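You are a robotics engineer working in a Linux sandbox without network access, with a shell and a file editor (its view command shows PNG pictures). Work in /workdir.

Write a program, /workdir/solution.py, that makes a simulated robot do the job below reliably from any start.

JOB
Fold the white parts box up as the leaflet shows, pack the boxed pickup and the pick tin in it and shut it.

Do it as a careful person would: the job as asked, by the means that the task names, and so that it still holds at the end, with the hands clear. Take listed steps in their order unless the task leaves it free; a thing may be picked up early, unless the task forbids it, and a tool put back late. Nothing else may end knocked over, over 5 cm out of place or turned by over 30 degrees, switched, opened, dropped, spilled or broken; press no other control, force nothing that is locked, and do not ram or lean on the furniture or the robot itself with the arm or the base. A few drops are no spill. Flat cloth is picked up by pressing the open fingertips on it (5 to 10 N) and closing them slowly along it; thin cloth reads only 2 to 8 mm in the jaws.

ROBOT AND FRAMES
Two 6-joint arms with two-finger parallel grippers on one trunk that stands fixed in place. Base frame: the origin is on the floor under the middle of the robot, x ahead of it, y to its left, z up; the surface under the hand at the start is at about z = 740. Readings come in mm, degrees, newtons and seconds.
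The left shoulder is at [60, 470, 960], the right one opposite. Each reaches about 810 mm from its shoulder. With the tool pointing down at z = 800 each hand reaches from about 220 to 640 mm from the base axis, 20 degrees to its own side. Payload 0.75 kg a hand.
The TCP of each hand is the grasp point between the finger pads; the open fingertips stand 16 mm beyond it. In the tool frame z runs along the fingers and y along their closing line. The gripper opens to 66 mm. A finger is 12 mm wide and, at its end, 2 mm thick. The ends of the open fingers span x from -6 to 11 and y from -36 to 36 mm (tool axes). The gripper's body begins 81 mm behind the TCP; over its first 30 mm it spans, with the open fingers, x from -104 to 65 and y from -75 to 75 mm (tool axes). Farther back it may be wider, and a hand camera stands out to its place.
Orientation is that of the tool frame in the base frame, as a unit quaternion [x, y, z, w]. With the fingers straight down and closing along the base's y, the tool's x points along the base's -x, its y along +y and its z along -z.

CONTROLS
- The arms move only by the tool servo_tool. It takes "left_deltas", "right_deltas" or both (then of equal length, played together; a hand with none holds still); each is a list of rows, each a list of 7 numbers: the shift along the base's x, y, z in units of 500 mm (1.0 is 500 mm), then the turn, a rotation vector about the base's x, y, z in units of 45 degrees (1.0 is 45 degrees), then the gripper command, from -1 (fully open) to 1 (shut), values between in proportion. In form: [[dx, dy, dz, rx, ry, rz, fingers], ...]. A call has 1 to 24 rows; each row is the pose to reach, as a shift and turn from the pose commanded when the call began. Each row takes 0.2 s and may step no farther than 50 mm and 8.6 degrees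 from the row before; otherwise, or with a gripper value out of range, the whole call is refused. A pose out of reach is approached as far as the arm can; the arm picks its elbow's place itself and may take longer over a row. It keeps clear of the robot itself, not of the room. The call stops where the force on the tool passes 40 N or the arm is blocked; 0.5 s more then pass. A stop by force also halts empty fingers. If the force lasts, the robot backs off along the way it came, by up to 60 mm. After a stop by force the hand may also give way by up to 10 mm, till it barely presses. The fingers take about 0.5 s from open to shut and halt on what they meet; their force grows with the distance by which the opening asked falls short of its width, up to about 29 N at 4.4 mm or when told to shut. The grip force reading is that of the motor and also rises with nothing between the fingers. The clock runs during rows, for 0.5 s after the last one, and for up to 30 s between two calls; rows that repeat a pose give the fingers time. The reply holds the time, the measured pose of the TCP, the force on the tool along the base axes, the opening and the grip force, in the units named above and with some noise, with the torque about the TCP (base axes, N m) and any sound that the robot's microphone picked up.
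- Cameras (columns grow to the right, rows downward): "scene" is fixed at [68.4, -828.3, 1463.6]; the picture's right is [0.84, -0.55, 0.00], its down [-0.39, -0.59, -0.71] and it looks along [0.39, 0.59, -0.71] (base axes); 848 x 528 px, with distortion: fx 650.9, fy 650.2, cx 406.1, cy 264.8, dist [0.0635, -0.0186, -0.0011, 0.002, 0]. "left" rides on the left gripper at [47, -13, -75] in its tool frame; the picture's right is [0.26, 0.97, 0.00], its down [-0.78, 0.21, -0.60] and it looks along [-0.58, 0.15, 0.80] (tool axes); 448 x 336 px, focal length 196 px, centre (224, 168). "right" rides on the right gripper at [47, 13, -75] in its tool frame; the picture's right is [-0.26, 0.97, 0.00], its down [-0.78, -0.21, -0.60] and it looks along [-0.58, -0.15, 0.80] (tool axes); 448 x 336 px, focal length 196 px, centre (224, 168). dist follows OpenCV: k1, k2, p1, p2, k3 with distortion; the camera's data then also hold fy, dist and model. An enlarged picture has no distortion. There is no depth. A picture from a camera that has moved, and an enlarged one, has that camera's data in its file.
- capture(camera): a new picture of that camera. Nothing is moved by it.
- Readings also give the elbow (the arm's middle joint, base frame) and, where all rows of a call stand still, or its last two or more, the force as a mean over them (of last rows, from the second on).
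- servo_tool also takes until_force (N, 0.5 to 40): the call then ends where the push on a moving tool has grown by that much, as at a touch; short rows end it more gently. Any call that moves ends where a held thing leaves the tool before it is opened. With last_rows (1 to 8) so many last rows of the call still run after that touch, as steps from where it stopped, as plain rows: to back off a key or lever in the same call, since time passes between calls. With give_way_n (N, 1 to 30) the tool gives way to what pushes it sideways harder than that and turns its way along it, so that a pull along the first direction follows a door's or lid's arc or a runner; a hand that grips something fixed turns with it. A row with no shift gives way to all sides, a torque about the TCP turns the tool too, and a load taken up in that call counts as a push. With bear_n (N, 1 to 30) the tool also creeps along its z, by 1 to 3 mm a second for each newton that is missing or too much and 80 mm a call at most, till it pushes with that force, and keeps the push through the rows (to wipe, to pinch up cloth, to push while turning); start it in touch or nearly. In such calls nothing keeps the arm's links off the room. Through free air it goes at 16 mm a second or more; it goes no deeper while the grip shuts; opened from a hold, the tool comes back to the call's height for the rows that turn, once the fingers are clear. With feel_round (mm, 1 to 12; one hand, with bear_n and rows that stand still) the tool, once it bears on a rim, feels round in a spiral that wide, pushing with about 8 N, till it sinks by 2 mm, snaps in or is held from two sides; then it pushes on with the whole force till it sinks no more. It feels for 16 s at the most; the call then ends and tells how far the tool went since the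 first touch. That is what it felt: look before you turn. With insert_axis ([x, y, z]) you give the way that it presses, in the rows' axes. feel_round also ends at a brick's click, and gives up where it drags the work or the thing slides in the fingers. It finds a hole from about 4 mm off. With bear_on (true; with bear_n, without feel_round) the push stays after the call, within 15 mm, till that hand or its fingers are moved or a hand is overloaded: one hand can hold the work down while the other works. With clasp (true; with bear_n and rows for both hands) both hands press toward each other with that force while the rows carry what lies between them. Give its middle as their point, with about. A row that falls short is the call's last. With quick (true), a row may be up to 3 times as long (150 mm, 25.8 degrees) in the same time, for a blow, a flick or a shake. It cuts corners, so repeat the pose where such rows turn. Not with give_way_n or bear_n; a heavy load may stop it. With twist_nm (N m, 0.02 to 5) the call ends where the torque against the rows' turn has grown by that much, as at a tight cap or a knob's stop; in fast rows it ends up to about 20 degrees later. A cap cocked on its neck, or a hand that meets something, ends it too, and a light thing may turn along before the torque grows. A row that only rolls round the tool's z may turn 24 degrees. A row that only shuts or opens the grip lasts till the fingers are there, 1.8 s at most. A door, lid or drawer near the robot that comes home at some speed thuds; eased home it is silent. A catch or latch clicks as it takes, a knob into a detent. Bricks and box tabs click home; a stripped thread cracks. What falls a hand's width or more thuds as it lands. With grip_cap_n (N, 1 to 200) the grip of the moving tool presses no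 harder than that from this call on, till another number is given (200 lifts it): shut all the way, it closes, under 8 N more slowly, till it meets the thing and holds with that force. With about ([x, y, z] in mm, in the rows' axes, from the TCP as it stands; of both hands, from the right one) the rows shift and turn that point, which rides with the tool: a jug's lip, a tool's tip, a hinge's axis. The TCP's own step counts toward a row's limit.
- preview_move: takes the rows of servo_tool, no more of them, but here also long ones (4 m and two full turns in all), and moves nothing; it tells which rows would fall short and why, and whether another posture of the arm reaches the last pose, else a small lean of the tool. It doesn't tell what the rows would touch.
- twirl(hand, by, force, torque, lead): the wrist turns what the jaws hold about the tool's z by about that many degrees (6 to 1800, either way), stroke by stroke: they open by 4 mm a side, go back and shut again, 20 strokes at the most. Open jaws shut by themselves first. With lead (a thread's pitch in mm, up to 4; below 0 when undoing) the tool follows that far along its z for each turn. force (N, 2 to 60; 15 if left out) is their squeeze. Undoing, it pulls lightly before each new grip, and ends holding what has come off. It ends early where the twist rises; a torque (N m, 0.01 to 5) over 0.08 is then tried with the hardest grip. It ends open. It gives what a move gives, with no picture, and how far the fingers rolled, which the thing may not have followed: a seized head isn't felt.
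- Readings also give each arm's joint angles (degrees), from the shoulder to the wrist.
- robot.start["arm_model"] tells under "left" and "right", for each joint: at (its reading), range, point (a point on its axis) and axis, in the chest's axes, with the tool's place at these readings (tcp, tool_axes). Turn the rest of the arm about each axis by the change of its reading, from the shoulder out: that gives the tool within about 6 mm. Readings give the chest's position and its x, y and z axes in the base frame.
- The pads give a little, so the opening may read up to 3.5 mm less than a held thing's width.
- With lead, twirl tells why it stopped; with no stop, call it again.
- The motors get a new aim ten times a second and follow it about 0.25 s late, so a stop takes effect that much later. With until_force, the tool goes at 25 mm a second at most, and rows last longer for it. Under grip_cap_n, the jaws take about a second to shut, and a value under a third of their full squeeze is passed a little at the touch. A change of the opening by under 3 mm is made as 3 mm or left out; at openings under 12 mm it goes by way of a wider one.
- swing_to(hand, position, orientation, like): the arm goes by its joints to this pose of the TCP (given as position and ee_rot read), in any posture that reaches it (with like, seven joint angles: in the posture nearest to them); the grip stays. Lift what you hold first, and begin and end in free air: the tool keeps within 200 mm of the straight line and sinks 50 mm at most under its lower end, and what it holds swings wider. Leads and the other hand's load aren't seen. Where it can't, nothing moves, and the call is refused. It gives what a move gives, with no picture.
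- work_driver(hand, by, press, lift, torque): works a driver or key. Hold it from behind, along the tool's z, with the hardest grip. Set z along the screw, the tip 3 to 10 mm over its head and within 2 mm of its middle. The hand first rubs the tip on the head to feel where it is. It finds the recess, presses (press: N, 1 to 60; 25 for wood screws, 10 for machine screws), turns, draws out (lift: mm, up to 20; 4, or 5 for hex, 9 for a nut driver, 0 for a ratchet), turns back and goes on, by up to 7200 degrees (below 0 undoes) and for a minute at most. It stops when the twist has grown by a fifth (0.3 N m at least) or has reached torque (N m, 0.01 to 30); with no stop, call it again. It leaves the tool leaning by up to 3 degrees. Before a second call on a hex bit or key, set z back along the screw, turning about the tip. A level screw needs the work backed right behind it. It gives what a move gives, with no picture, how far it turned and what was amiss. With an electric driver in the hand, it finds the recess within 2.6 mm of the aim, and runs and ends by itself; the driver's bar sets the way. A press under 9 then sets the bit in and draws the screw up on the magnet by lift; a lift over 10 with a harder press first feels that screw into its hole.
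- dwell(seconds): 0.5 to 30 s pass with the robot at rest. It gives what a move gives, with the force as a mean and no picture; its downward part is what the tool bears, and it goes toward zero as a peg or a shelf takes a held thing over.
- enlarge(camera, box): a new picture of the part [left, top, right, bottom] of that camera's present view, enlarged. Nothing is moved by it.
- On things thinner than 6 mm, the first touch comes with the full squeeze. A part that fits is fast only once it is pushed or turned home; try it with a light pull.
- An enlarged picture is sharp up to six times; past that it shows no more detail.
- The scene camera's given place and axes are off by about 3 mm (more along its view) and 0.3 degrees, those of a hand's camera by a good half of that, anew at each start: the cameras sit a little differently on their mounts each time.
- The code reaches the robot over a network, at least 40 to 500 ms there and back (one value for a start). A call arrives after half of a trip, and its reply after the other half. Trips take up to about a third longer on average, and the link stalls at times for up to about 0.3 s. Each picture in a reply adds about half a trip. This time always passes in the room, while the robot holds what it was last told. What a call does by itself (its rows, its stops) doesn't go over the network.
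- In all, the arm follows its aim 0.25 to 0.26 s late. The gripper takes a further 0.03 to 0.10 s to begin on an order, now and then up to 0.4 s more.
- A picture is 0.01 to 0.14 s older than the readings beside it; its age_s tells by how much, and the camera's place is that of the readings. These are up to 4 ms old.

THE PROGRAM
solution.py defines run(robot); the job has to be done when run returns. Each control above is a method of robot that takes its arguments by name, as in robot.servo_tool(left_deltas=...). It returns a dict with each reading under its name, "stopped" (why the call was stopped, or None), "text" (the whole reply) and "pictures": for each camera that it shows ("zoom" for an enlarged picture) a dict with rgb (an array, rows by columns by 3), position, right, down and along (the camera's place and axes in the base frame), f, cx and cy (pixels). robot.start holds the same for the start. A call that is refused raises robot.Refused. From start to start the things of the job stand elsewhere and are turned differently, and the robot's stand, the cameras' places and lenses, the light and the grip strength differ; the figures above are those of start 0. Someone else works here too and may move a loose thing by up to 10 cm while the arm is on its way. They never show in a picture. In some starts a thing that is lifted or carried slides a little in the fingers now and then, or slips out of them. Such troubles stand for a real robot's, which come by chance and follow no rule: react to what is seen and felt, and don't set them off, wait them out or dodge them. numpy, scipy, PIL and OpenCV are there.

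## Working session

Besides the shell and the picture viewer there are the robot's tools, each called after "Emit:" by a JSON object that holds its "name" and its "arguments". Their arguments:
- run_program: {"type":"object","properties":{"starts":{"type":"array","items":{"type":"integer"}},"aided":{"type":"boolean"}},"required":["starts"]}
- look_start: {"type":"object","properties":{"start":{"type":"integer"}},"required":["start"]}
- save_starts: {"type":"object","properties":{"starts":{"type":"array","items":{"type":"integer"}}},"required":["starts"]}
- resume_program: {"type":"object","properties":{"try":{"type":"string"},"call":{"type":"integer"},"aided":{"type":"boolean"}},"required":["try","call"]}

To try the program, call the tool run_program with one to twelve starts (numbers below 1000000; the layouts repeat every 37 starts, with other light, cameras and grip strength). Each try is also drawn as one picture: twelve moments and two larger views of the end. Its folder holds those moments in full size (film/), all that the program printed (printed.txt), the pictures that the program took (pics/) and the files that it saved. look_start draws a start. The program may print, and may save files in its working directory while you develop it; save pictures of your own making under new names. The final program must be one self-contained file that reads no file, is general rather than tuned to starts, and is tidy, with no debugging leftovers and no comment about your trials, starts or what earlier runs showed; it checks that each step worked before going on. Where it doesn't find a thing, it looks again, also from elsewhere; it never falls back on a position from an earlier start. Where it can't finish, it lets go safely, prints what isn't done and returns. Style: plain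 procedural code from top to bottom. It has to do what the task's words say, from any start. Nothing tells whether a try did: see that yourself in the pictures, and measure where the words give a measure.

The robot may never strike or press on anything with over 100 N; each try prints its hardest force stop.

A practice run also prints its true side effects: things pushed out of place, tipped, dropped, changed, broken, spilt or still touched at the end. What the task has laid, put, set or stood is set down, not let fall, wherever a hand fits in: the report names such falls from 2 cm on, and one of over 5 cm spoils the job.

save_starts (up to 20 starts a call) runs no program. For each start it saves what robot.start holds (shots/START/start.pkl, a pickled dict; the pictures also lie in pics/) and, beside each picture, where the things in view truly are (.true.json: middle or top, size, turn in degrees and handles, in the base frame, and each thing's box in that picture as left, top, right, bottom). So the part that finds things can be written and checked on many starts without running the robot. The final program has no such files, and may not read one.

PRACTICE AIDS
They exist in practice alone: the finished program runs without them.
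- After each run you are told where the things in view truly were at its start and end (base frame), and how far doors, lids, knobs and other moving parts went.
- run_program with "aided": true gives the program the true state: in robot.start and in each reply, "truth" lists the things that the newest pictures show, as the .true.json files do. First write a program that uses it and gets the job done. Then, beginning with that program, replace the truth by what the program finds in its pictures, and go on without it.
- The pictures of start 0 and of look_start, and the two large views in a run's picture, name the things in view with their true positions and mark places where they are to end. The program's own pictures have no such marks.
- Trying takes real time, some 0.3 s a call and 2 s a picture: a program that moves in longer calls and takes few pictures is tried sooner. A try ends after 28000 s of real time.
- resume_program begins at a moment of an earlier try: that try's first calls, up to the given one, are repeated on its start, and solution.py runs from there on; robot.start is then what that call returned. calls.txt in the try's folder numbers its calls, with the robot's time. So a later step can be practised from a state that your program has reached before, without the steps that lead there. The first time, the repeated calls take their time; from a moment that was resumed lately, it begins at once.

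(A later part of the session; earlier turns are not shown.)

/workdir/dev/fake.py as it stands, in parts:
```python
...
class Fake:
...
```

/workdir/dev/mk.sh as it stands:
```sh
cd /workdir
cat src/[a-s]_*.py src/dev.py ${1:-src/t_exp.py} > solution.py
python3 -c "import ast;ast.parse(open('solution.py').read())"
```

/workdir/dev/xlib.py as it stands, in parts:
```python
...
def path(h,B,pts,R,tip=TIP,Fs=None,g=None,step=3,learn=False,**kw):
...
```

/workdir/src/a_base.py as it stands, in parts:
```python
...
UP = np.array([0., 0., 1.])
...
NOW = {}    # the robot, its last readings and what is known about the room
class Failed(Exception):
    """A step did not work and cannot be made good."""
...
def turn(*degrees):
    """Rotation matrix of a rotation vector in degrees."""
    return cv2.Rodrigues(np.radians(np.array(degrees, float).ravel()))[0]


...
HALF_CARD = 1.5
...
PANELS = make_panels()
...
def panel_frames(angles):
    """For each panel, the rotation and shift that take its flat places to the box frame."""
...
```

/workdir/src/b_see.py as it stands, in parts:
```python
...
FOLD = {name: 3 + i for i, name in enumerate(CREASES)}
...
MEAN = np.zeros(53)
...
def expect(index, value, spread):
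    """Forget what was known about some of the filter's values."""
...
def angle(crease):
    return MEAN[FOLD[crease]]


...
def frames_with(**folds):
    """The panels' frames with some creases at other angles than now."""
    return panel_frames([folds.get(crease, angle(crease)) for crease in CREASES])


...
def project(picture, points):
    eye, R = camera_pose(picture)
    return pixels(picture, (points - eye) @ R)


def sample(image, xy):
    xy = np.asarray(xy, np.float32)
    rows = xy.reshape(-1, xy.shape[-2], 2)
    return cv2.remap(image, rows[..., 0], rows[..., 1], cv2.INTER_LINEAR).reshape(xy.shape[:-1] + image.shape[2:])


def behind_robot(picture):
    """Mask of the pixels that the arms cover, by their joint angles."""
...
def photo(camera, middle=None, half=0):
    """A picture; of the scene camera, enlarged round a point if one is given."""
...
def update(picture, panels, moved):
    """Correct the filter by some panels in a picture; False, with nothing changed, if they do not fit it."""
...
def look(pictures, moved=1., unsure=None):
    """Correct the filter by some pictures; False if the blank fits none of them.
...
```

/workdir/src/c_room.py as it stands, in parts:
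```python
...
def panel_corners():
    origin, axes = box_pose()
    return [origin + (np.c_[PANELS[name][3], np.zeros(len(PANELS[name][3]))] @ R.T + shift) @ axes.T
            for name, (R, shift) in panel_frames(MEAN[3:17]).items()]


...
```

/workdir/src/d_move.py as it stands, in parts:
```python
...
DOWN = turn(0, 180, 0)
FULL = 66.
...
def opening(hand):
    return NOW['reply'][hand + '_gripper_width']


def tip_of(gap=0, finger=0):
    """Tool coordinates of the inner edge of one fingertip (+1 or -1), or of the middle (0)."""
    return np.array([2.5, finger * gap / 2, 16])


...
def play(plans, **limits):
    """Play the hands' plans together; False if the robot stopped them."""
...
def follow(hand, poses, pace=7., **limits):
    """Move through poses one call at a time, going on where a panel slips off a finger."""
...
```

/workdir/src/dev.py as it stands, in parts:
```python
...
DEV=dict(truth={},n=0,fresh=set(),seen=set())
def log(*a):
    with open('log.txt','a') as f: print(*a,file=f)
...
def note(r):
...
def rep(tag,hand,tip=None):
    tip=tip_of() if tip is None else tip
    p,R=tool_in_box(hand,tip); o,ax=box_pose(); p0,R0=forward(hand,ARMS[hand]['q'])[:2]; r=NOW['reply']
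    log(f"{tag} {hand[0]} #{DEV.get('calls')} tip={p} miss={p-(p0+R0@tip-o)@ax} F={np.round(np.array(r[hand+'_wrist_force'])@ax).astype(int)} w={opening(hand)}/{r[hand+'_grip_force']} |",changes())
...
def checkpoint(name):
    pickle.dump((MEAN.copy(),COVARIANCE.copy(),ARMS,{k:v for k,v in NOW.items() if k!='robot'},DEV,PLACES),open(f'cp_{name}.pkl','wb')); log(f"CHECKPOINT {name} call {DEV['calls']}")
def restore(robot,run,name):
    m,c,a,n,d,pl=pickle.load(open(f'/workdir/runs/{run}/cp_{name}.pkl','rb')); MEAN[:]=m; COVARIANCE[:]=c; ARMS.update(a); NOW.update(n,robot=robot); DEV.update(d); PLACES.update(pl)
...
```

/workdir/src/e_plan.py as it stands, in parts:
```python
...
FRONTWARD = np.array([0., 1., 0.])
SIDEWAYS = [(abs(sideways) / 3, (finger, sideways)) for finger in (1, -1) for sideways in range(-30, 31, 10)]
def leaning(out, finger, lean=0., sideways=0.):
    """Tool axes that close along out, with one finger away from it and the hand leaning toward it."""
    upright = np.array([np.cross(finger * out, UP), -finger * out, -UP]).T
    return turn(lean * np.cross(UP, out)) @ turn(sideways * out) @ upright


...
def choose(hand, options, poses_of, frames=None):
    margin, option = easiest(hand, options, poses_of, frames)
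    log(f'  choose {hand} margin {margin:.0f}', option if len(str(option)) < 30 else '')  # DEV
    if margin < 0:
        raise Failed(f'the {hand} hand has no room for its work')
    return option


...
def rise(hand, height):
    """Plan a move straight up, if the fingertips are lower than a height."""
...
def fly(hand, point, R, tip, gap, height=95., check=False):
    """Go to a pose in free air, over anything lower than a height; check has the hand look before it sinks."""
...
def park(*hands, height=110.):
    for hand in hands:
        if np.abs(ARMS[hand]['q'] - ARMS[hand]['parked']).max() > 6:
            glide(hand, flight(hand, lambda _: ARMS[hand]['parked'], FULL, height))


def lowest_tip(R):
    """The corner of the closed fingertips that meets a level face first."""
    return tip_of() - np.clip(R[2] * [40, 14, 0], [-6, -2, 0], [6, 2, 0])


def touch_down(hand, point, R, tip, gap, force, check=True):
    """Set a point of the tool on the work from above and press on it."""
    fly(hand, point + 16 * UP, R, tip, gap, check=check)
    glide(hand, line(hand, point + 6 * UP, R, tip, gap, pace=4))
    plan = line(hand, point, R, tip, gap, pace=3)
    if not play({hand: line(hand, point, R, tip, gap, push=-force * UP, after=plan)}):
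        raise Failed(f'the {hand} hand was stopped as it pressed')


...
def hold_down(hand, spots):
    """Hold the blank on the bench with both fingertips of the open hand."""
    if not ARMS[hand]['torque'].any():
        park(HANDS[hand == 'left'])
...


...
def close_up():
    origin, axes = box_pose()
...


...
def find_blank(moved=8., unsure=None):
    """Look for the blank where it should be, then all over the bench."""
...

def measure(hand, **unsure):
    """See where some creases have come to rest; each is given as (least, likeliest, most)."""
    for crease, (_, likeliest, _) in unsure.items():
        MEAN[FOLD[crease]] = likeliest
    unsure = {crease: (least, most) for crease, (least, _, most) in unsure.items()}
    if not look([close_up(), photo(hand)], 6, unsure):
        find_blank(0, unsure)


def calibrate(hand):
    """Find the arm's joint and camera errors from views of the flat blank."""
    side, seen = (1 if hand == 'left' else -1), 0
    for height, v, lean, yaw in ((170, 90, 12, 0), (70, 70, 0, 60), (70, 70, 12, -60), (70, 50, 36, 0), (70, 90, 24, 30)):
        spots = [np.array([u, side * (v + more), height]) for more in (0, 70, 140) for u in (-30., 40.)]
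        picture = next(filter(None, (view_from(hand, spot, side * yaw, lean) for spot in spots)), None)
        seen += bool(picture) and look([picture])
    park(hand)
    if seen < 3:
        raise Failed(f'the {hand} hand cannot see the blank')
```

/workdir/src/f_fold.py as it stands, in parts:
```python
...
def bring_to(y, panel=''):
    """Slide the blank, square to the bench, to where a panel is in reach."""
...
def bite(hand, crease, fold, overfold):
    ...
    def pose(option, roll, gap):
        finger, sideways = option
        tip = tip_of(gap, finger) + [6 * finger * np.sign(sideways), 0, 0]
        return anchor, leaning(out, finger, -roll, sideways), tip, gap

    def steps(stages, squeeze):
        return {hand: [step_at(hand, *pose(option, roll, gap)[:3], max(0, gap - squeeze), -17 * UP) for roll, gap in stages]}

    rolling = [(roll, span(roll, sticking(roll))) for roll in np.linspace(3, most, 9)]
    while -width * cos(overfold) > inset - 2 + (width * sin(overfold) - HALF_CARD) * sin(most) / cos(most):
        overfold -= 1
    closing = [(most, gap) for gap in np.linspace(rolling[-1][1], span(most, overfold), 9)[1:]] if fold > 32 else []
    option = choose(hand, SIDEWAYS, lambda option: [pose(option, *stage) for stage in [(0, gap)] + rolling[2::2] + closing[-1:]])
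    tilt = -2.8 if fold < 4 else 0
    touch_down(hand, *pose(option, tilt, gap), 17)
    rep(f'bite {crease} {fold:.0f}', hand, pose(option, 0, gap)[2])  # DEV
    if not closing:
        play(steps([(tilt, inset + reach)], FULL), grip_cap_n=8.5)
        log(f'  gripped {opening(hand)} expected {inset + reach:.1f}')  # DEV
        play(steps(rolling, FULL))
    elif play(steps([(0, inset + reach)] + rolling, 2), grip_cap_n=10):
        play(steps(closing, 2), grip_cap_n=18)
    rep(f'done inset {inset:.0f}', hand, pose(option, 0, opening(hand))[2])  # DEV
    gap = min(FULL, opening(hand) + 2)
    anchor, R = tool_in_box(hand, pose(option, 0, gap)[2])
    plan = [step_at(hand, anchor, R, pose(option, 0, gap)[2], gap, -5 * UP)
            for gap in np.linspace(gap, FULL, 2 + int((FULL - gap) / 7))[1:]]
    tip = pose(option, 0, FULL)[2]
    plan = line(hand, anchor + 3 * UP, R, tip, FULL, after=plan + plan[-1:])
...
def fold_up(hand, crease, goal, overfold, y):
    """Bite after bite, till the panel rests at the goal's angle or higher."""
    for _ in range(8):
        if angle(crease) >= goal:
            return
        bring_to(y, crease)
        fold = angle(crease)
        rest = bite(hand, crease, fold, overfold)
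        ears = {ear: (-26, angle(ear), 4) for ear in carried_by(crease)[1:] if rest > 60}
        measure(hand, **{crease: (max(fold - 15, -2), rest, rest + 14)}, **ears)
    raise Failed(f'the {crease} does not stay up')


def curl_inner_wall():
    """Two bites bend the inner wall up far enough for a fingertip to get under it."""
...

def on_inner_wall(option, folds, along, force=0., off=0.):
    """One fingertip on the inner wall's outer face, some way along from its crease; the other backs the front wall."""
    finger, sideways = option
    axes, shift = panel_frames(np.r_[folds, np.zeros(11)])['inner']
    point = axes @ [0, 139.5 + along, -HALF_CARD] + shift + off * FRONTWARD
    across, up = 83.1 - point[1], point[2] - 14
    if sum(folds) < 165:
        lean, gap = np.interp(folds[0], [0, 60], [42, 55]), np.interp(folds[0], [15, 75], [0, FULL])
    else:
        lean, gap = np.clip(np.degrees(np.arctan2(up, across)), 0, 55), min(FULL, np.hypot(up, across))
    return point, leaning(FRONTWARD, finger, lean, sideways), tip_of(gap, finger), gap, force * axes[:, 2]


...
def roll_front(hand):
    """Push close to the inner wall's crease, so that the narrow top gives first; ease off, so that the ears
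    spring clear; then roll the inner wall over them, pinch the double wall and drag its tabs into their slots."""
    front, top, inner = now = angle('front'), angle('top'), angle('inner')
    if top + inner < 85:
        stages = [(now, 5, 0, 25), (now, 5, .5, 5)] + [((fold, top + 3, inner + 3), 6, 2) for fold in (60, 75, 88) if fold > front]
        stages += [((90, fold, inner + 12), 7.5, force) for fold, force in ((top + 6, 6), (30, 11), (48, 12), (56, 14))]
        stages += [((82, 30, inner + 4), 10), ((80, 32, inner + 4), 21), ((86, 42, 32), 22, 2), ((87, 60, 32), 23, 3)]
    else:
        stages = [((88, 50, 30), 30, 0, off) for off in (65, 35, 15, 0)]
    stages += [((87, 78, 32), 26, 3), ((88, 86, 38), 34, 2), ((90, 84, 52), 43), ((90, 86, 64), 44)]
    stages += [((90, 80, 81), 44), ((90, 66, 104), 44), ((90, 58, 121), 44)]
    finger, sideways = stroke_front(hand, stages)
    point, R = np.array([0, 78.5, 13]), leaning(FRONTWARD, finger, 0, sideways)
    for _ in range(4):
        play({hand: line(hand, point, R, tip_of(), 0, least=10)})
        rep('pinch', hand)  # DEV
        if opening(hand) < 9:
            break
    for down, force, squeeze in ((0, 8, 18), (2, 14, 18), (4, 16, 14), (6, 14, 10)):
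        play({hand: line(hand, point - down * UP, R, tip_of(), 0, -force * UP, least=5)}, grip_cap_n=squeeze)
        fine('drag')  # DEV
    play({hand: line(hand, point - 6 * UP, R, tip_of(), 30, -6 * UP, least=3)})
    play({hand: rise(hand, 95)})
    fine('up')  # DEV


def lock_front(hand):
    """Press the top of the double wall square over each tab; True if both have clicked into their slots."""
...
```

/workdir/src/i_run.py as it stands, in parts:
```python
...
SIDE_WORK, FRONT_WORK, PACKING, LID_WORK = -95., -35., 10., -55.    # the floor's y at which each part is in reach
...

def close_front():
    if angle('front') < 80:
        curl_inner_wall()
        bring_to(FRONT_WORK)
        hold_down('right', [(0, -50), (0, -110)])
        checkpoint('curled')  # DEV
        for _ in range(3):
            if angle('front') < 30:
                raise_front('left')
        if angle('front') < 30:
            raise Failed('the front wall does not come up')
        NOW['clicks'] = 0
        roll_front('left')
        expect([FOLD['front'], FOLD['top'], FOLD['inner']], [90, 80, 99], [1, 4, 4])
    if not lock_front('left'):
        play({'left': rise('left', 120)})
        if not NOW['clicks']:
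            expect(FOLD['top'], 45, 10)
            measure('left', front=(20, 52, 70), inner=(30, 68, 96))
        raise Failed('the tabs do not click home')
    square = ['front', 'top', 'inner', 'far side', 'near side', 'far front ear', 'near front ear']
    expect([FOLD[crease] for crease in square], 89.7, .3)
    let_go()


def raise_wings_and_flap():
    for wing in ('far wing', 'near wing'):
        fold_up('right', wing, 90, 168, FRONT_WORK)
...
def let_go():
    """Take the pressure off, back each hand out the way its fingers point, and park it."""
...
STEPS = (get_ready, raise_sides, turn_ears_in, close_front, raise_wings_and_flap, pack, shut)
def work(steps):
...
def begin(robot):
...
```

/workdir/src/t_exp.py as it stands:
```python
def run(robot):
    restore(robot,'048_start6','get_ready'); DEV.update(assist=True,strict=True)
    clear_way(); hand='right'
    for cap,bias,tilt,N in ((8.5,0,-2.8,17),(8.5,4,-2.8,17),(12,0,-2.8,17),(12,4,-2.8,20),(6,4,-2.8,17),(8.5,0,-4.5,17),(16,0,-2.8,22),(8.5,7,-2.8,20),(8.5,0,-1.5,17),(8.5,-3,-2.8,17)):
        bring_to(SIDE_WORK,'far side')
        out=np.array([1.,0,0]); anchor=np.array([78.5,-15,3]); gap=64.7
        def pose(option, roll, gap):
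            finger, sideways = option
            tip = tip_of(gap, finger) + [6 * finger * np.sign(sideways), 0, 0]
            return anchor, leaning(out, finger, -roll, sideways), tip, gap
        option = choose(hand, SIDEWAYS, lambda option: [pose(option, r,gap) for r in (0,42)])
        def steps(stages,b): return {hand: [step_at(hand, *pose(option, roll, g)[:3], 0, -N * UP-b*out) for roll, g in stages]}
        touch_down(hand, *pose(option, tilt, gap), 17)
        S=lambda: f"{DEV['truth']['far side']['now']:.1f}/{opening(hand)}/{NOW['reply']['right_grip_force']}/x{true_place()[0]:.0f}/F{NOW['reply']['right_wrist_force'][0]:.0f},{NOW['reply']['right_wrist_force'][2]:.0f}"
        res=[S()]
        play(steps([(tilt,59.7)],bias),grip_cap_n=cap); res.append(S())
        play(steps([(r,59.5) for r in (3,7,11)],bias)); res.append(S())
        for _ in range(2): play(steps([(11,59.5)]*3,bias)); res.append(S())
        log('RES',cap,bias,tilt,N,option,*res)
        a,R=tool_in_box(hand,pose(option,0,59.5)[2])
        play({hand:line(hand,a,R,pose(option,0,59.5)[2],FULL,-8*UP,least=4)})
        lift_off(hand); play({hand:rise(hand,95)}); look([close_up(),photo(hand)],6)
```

View /tmp/m0.png

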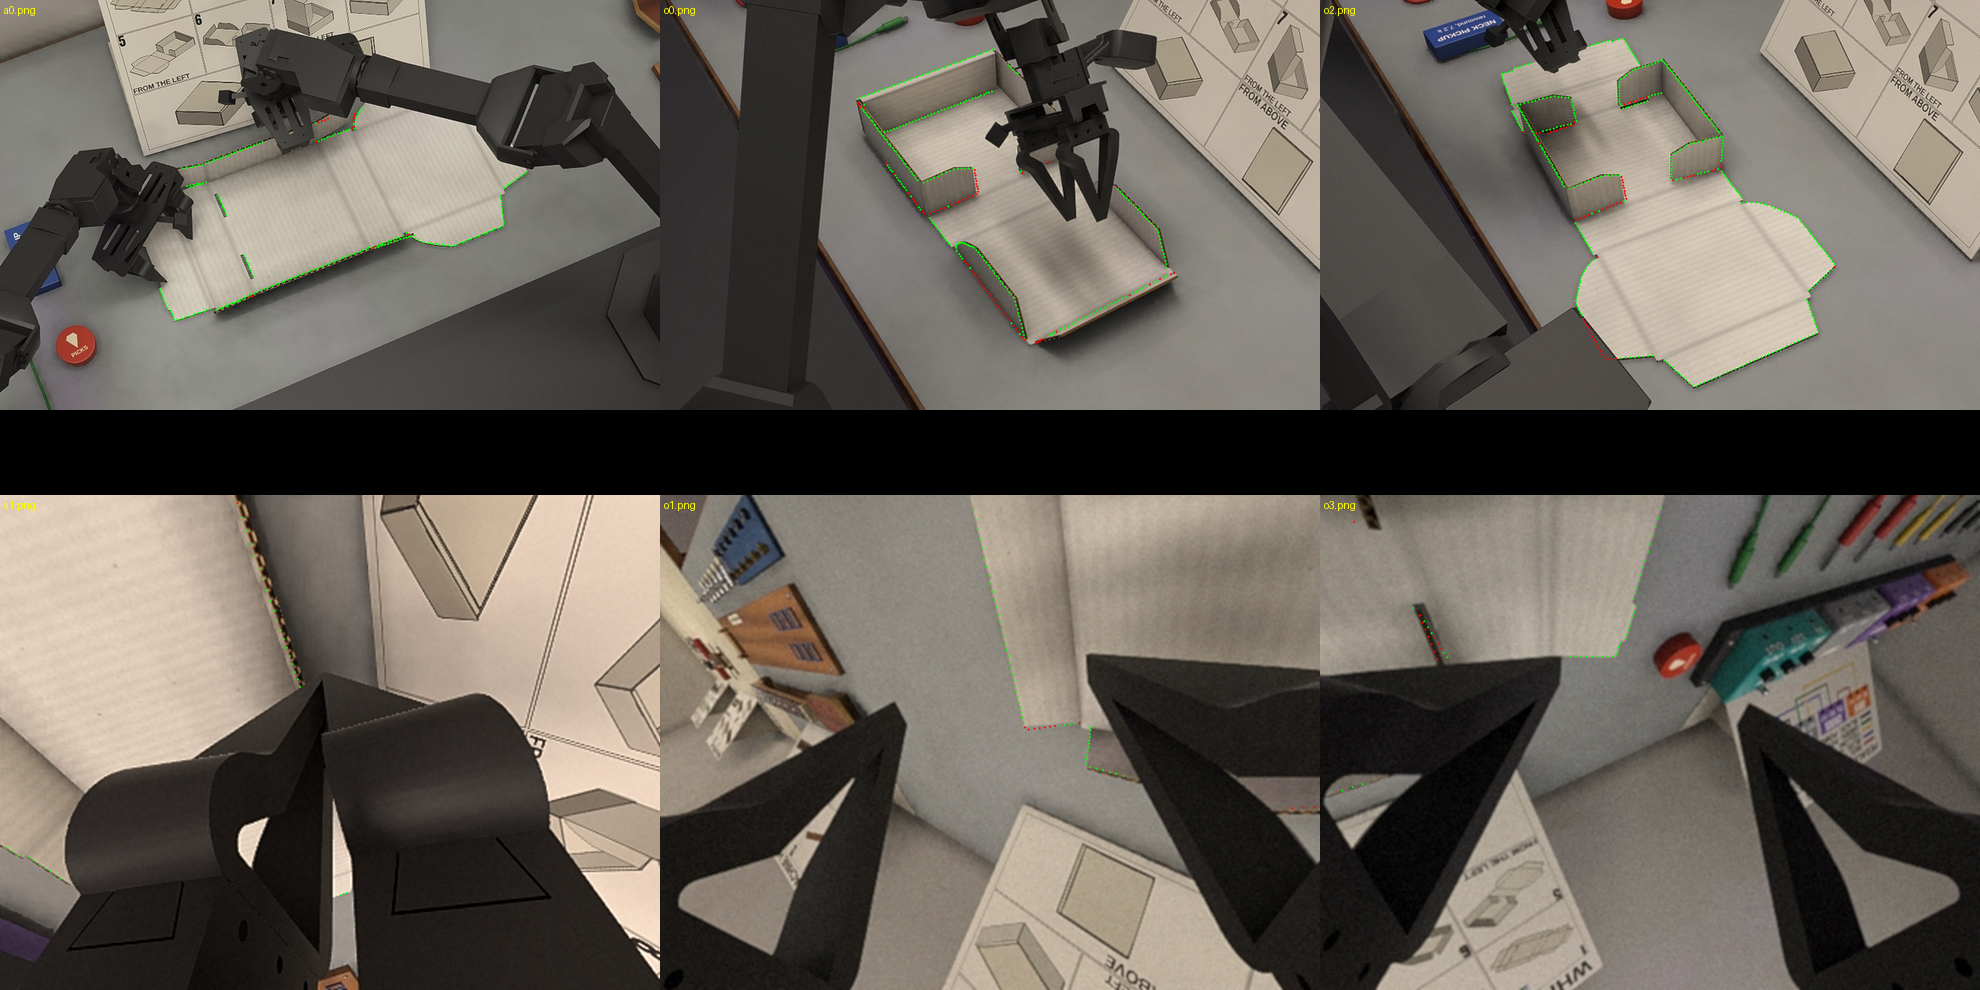

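```bash
cd /workdir; python3 - <<'E'
p='src/e_plan.py'; s=open(p).read()
s=s.replace('''def touch_down(hand, point, R, tip, gap, force, check=True):
    """Set a point of the tool on the work from above and press on it."""
    fly(hand, point + 16 * UP, R, tip, gap, check=check)
''','''def touch_down(hand, point, R, tip, gap, force, approach=16 * UP):
    """Set a point of the tool on the work from above and press on it."""
    fly(hand, point + approach, R, tip, gap, check=True)
''')
a=s.index('def measure('); b=s.index('def calibrate(')
s=s[:a]+'''def arms_hide(creases):
    """Whether the arms stand between the scene camera and some panels."""
    corners = [corners for name, corners in zip(PANELS, panel_corners()) if name in creases]
    return sample(behind_robot(NOW['overview']), project(NOW['overview'], np.vstack(corners))[None]).mean() > .2


def measure(hand, **unsure):
    """See where some creases have come to rest; each is given as (least, likeliest, most)."""
    for crease, (_, likeliest, _) in unsure.items():
        MEAN[FOLD[crease]] = likeliest
    unsure = {crease: (least, most) for crease, (least, _, most) in unsure.items()}
    near = photo(hand)
    if arms_hide(unsure):
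        park(hand)
    if not look([close_up(), near], 6, unsure):
        let_go()
        find_blank(0, unsure)


'''+s[b:]
open(p,'w').write(s)

p='src/f_fold.py'; s=open(p).read()
s=s.replace('''        play(steps([(tilt, inset + reach)], FULL), grip_cap_n=8.5)
        log(f'  gripped {opening(hand)} expected {inset + reach:.1f}')  # DEV
        play(steps(rolling, FULL))
''','''        play(steps([(tilt, inset + reach)], FULL), grip_cap_n=10.5)
        log(f'  gripped {opening(hand)} expected {inset + reach:.1f}')  # DEV
        for part in (rolling[:6], rolling[6:9], rolling[9:12], rolling[12:]) if fold < 12 else [rolling[1::2]]:
            play(steps(part, FULL))
            if fold < 12: rep('   roll', hand, pose(option, 0, opening(hand))[2])  # DEV
''')
s=s.replace("for roll in np.linspace(3, most, 9)]","for roll in np.linspace(0, most, 18)]")
s=s.replace("[(0, gap)] + rolling[2::2] + closing[-1:]","[(0, gap)] + rolling[5::4] + closing[-1:]")
s=s.replace("[(0, inset + reach)] + rolling, 2)","[(0, inset + reach)] + rolling[1::2], 2)")
s=s.replace('''    for _ in range(8):
        if angle(crease) >= goal:
            return
        bring_to(y, crease)''','''    for attempt in itertools.count():
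        if angle(crease) >= goal:
            return
        if attempt == 8:
            raise Failed(f'the {crease} does not stay up')
        bring_to(y, crease)''').replace('''**ears)
    raise Failed(f'the {crease} does not stay up')
''','''**ears)
''')
a=s.index('def on_inner_wall('); b=s.index('    finger, sideways = stroke_front(hand, stages)')
s=s[:a]+'''def back_ears(hand):
    """Stand the open fingers on the floor right behind the front ears, so that the front wall cannot push them in."""
    point = np.array([0, 63, 2 * HALF_CARD])
    R = choose(hand, [(abs(lean - 42), turn(lean, 0, 0) @ turn(0, 0, 90) @ DOWN) for lean in (38, 42, 46)],
               lambda R: [(point, R, lowest_tip(R), FULL)], frames_with(front=90, top=45, inner=25))
    touch_down(hand, point, R, lowest_tip(R), FULL, 16, approach=[0, -14, 12])


def on_inner_wall(option, folds, along, force=0., off=0.):
    """One fingertip on the inner wall's outer face, some way along from its crease; the other backs the front wall."""
    finger, sideways = option
    frames = panel_frames(np.r_[folds, np.zeros(11)])
    axes, shift = frames['inner']
    point = axes @ [0, 139.5 + along, -HALF_CARD] + shift + off * FRONTWARD
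    across, up = 83.1 - point[1], point[2] - 14
    if sum(folds) < 165:
        lean, gap = np.interp(folds[0], [0, 60], [42, 55]), np.interp(folds[0], [15, 75], [0, FULL])
    else:
        lean, gap = np.clip(np.degrees(np.arctan2(up, across)), 0, 55), min(FULL, np.hypot(up, across))
    push = force * frames['top' if along < 10 else 'inner'][0][:, 2]
    return point, leaning(FRONTWARD, finger, lean, sideways), tip_of(gap, finger), gap, push


def stroke_front(hand, stages):
    option = choose(hand, SIDEWAYS, lambda option: [on_inner_wall(option, *stage)[:4] for stage in stages[::3]],
                    frames_with(front=90, top=90, inner=90))
    fly(hand, *on_inner_wall(option, *stages[0])[:4], check=True)
    follow(hand, [on_inner_wall(option, *stage) for stage in stages[1:]], grip_cap_n=200)
    return option


def break_wall_top(hand):
    """A fingertip under the curled inner wall raises the front wall against the ears. It then pushes close to
    the inner wall's crease, so that the crease of the narrow top gives, which would else stay stiff."""
    front, top, inner = now = angle('front'), angle('top'), angle('inner')
    rising = [((fold, top + along / 4, inner + along / 2.5), along, 1.5)
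              for fold, along in ((15, 36), (30, 36), (45, 30), (60, 22), (75, 13), (88, 7)) if fold > front]
    stages = [(now, rising[0][1], 0, 32), (now, rising[0][1], .5, 8)] + rising
    stages += [((90, fold, inner + 10), 7, force) for fold, force in ((top + 8, 7), (30, 12), (46, 14), (58, 14))]
    stroke_front(hand, stages + [((fold, 30, inner + 4), 12) for fold in (82, 58, 34)])
    play({hand: rise(hand, 130)})
    MEAN[FOLD['inner']] += 3


def roll_front(hand):
    """Roll the inner wall over the ears, pinch the double wall and drag its tabs into their slots."""
    front, top, inner = now = angle('front'), angle('top'), angle('inner')
    if top + inner < 75:
        stages = [(now, 22, 0, 25), (now, 22, .5, 5)] + [((fold, top + 5, inner + 5), 22, 1.5) for fold in (62, 76) if fold > front]
        stages += [((86, max(top + 5, 42), 32), 22, 2), ((87, 60, 32), 23, 3)]
    else:
        stages = [((88, 50, 30), 30, 0, off) for off in (65, 35, 15, 0)]
    stages += [((87, 78, 32), 26, 3), ((88, 86, 38), 34, 2), ((90, 84, 52), 43), ((90, 86, 64), 44)]
    stages += [((90, 80, 81), 44), ((90, 66, 104), 44), ((90, 58, 121), 44)]
'''+s[b:]
open(p,'w').write(s)

p='src/i_run.py'; s=open(p).read()
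a=s.index('def close_front():'); b=s.index("    square = [")
s=s[:a]+'''def close_front():
    for _ in range(3):
        if angle('top') + angle('inner') < 36:
            if angle('front') < 10:
                curl_inner_wall()
            bring_to(FRONT_WORK)
            checkpoint('curled')  # DEV
            park('left')
            back_ears('right')
            break_wall_top('left')
            let_go()
            measure('left', front=(0, 48, 70), top=(0, 32, 60))
    if angle('top') + angle('inner') < 36:
        raise Failed('the top of the front wall does not bend')
    bring_to(FRONT_WORK)
    checkpoint('broken')  # DEV
    hold_down('right', [(0, -50), (0, -110)])
    if angle('front') < 80:
        NOW['clicks'] = 0
        roll_front('left')
        expect([FOLD['front'], FOLD['top'], FOLD['inner']], [90, 80, 99], [1, 4, 4])
    if not NOW['clicks']:
        expect(FOLD['top'], 55, 10)
        measure('left', front=(20, 55, 92), inner=(14, 65, 120))
    if angle('front') < 80 or not lock_front('left'):
        raise Failed('the tabs do not click home')
'''+s[b:]
open(p,'w').write(s)
open('src/t_exp.py','w').write('''def run(robot):
    DEV.update(assist=True,strict=True); note(robot.start); DEV['calls']=0
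    begin(robot); work(STEPS)
''')
E
sh dev/mk.sh; cat dev/dry.py | head -40; cat dev/fake.py | head -60
```

```text
exec(open('/workdir/dev/fake.py').read())
S.sync=lambda *a:None; S.checkpoint=lambda *a:None; S.rep=lambda *a:None; S.snap=lambda *a:None
S.run(Fake())
import sys,os,types
sys.path.insert(0,'/workdir'); os.makedirs('/tmp/fk',exist_ok=True); os.chdir('/tmp/fk')
import solution as S, numpy as np
from scipy.spatial.transform import Rotation
class Fake:
    def dwell(s,**k): return S.NOW["reply"]
    verbose=False
    def servo_tool(s,**k):
        r=dict(S.NOW['reply'],stopped=None,text=''); r.pop('truth',None)
        for h in S.HANDS:
            if h+'_deltas' in k:
                if s.verbose: print(h,'\n',np.array(k[h+'_deltas'])*[500,500,500,45,45,45,33])
                p,R=S.forward(h,S.ARMS[h]['q']-S.MEAN[S.ERRORS[h][:6]])[:2]
                r[h+'_position']=p; r[h+'_ee_rot']=Rotation.from_matrix(R).as_quat(); r[h+'_gripper_width']=S.ARMS[h]['gap']
                if s.verbose: print('q',S.ARMS[h]['q'])
        return r
S.log=lambda *a:print(*a)
```

```bash
cd /workdir; sed -i 's/(75, 13), (88, 7)) if fold > front\]/(75, 13), (88, 7)) if fold > min(front, 80)]/' src/f_fold.py; sh dev/mk.sh
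cat > dev/dry2.py <<'E'
# usage: dry2.py RUN checkpoint first_step [x y th] : planning-only run with a fake robot and no vision
exec(open('/workdir/dev/fake.py').read())
S.checkpoint=lambda *a:None; S.rep=lambda *a:None; S.fine=lambda *a:None; S.note=lambda *a:None
S.look=lambda *a,**k:True; S.photo=lambda *a,**k:None; S.see_item=lambda *a:True
rf=S.roll_front
def roll(h): rf(h); S.NOW['clicks']=2
S.roll_front=roll
import glob
f=Fake(); S.restore(f,os.path.basename(glob.glob('/workdir/runs/'+sys.argv[1]+'*')[0]),sys.argv[2]); S.DEV['strict']=True
if len(sys.argv)>5: S.MEAN[:3]=[float(a) for a in sys.argv[5:8]]
S.work(S.STEPS[int(sys.argv[3]):int(sys.argv[4])])
E
python3 dev/dry2.py 048_start1 turn_ears_in 3 5 2>&1 | tail -32 | tr '\n' ';' | sed 's/  */ /g'; echo;  python3 dev/dry2.py 048_start0 pack 6 7 2>&1 | tail -32 | tr '\n' ';' | sed 's/  */ /g'
```

```text
STEP close_front 0; choose left margin 11 (1, -20); gripped 0 expected 61.8; choose left margin 11 (1, -20); gripped 0 expected 61.5; choose right margin 20 ; choose left margin 21 (-1, 10); choose right margin 25 ; choose left margin 12 (-1, 10); choose left margin 25 ; choose left margin 25 ;STEP raise_wings_and_flap 0; slide [391.9 -37.7 -0.7] [356. -35. 0.] {'right': 25}; choose right margin 22 (1, -10); gripped 0 expected 52.0; choose right margin 23 (1, -10); gripped 0 expected 61.0; choose right margin 21 (1, -10); choose right margin 22 (1, -10); slide [356. -35. -0.7] [392. -35. 0.] {'right': 25}; choose right margin 25 (1, 10); gripped 0 expected 52.0; choose right margin 25 (1, 10); gripped 0 expected 61.0; choose right margin 4 (-1, 0); choose right margin 17 (-1, 0); choose right margin 25 (1, 0); gripped 0 expected 52.7; choose right margin 25 (1, 0); gripped 0 expected 61.0; choose right margin 25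 (1, 0);
STEP shut 0; slide [391.2 8.1 0.7] [392. -55. 0.] {'right': 25}; choose left margin 23 ; choose right margin 16 (1, 10); choose right margin 25 (1, -10); choose left margin 14 (-1, 0);
```

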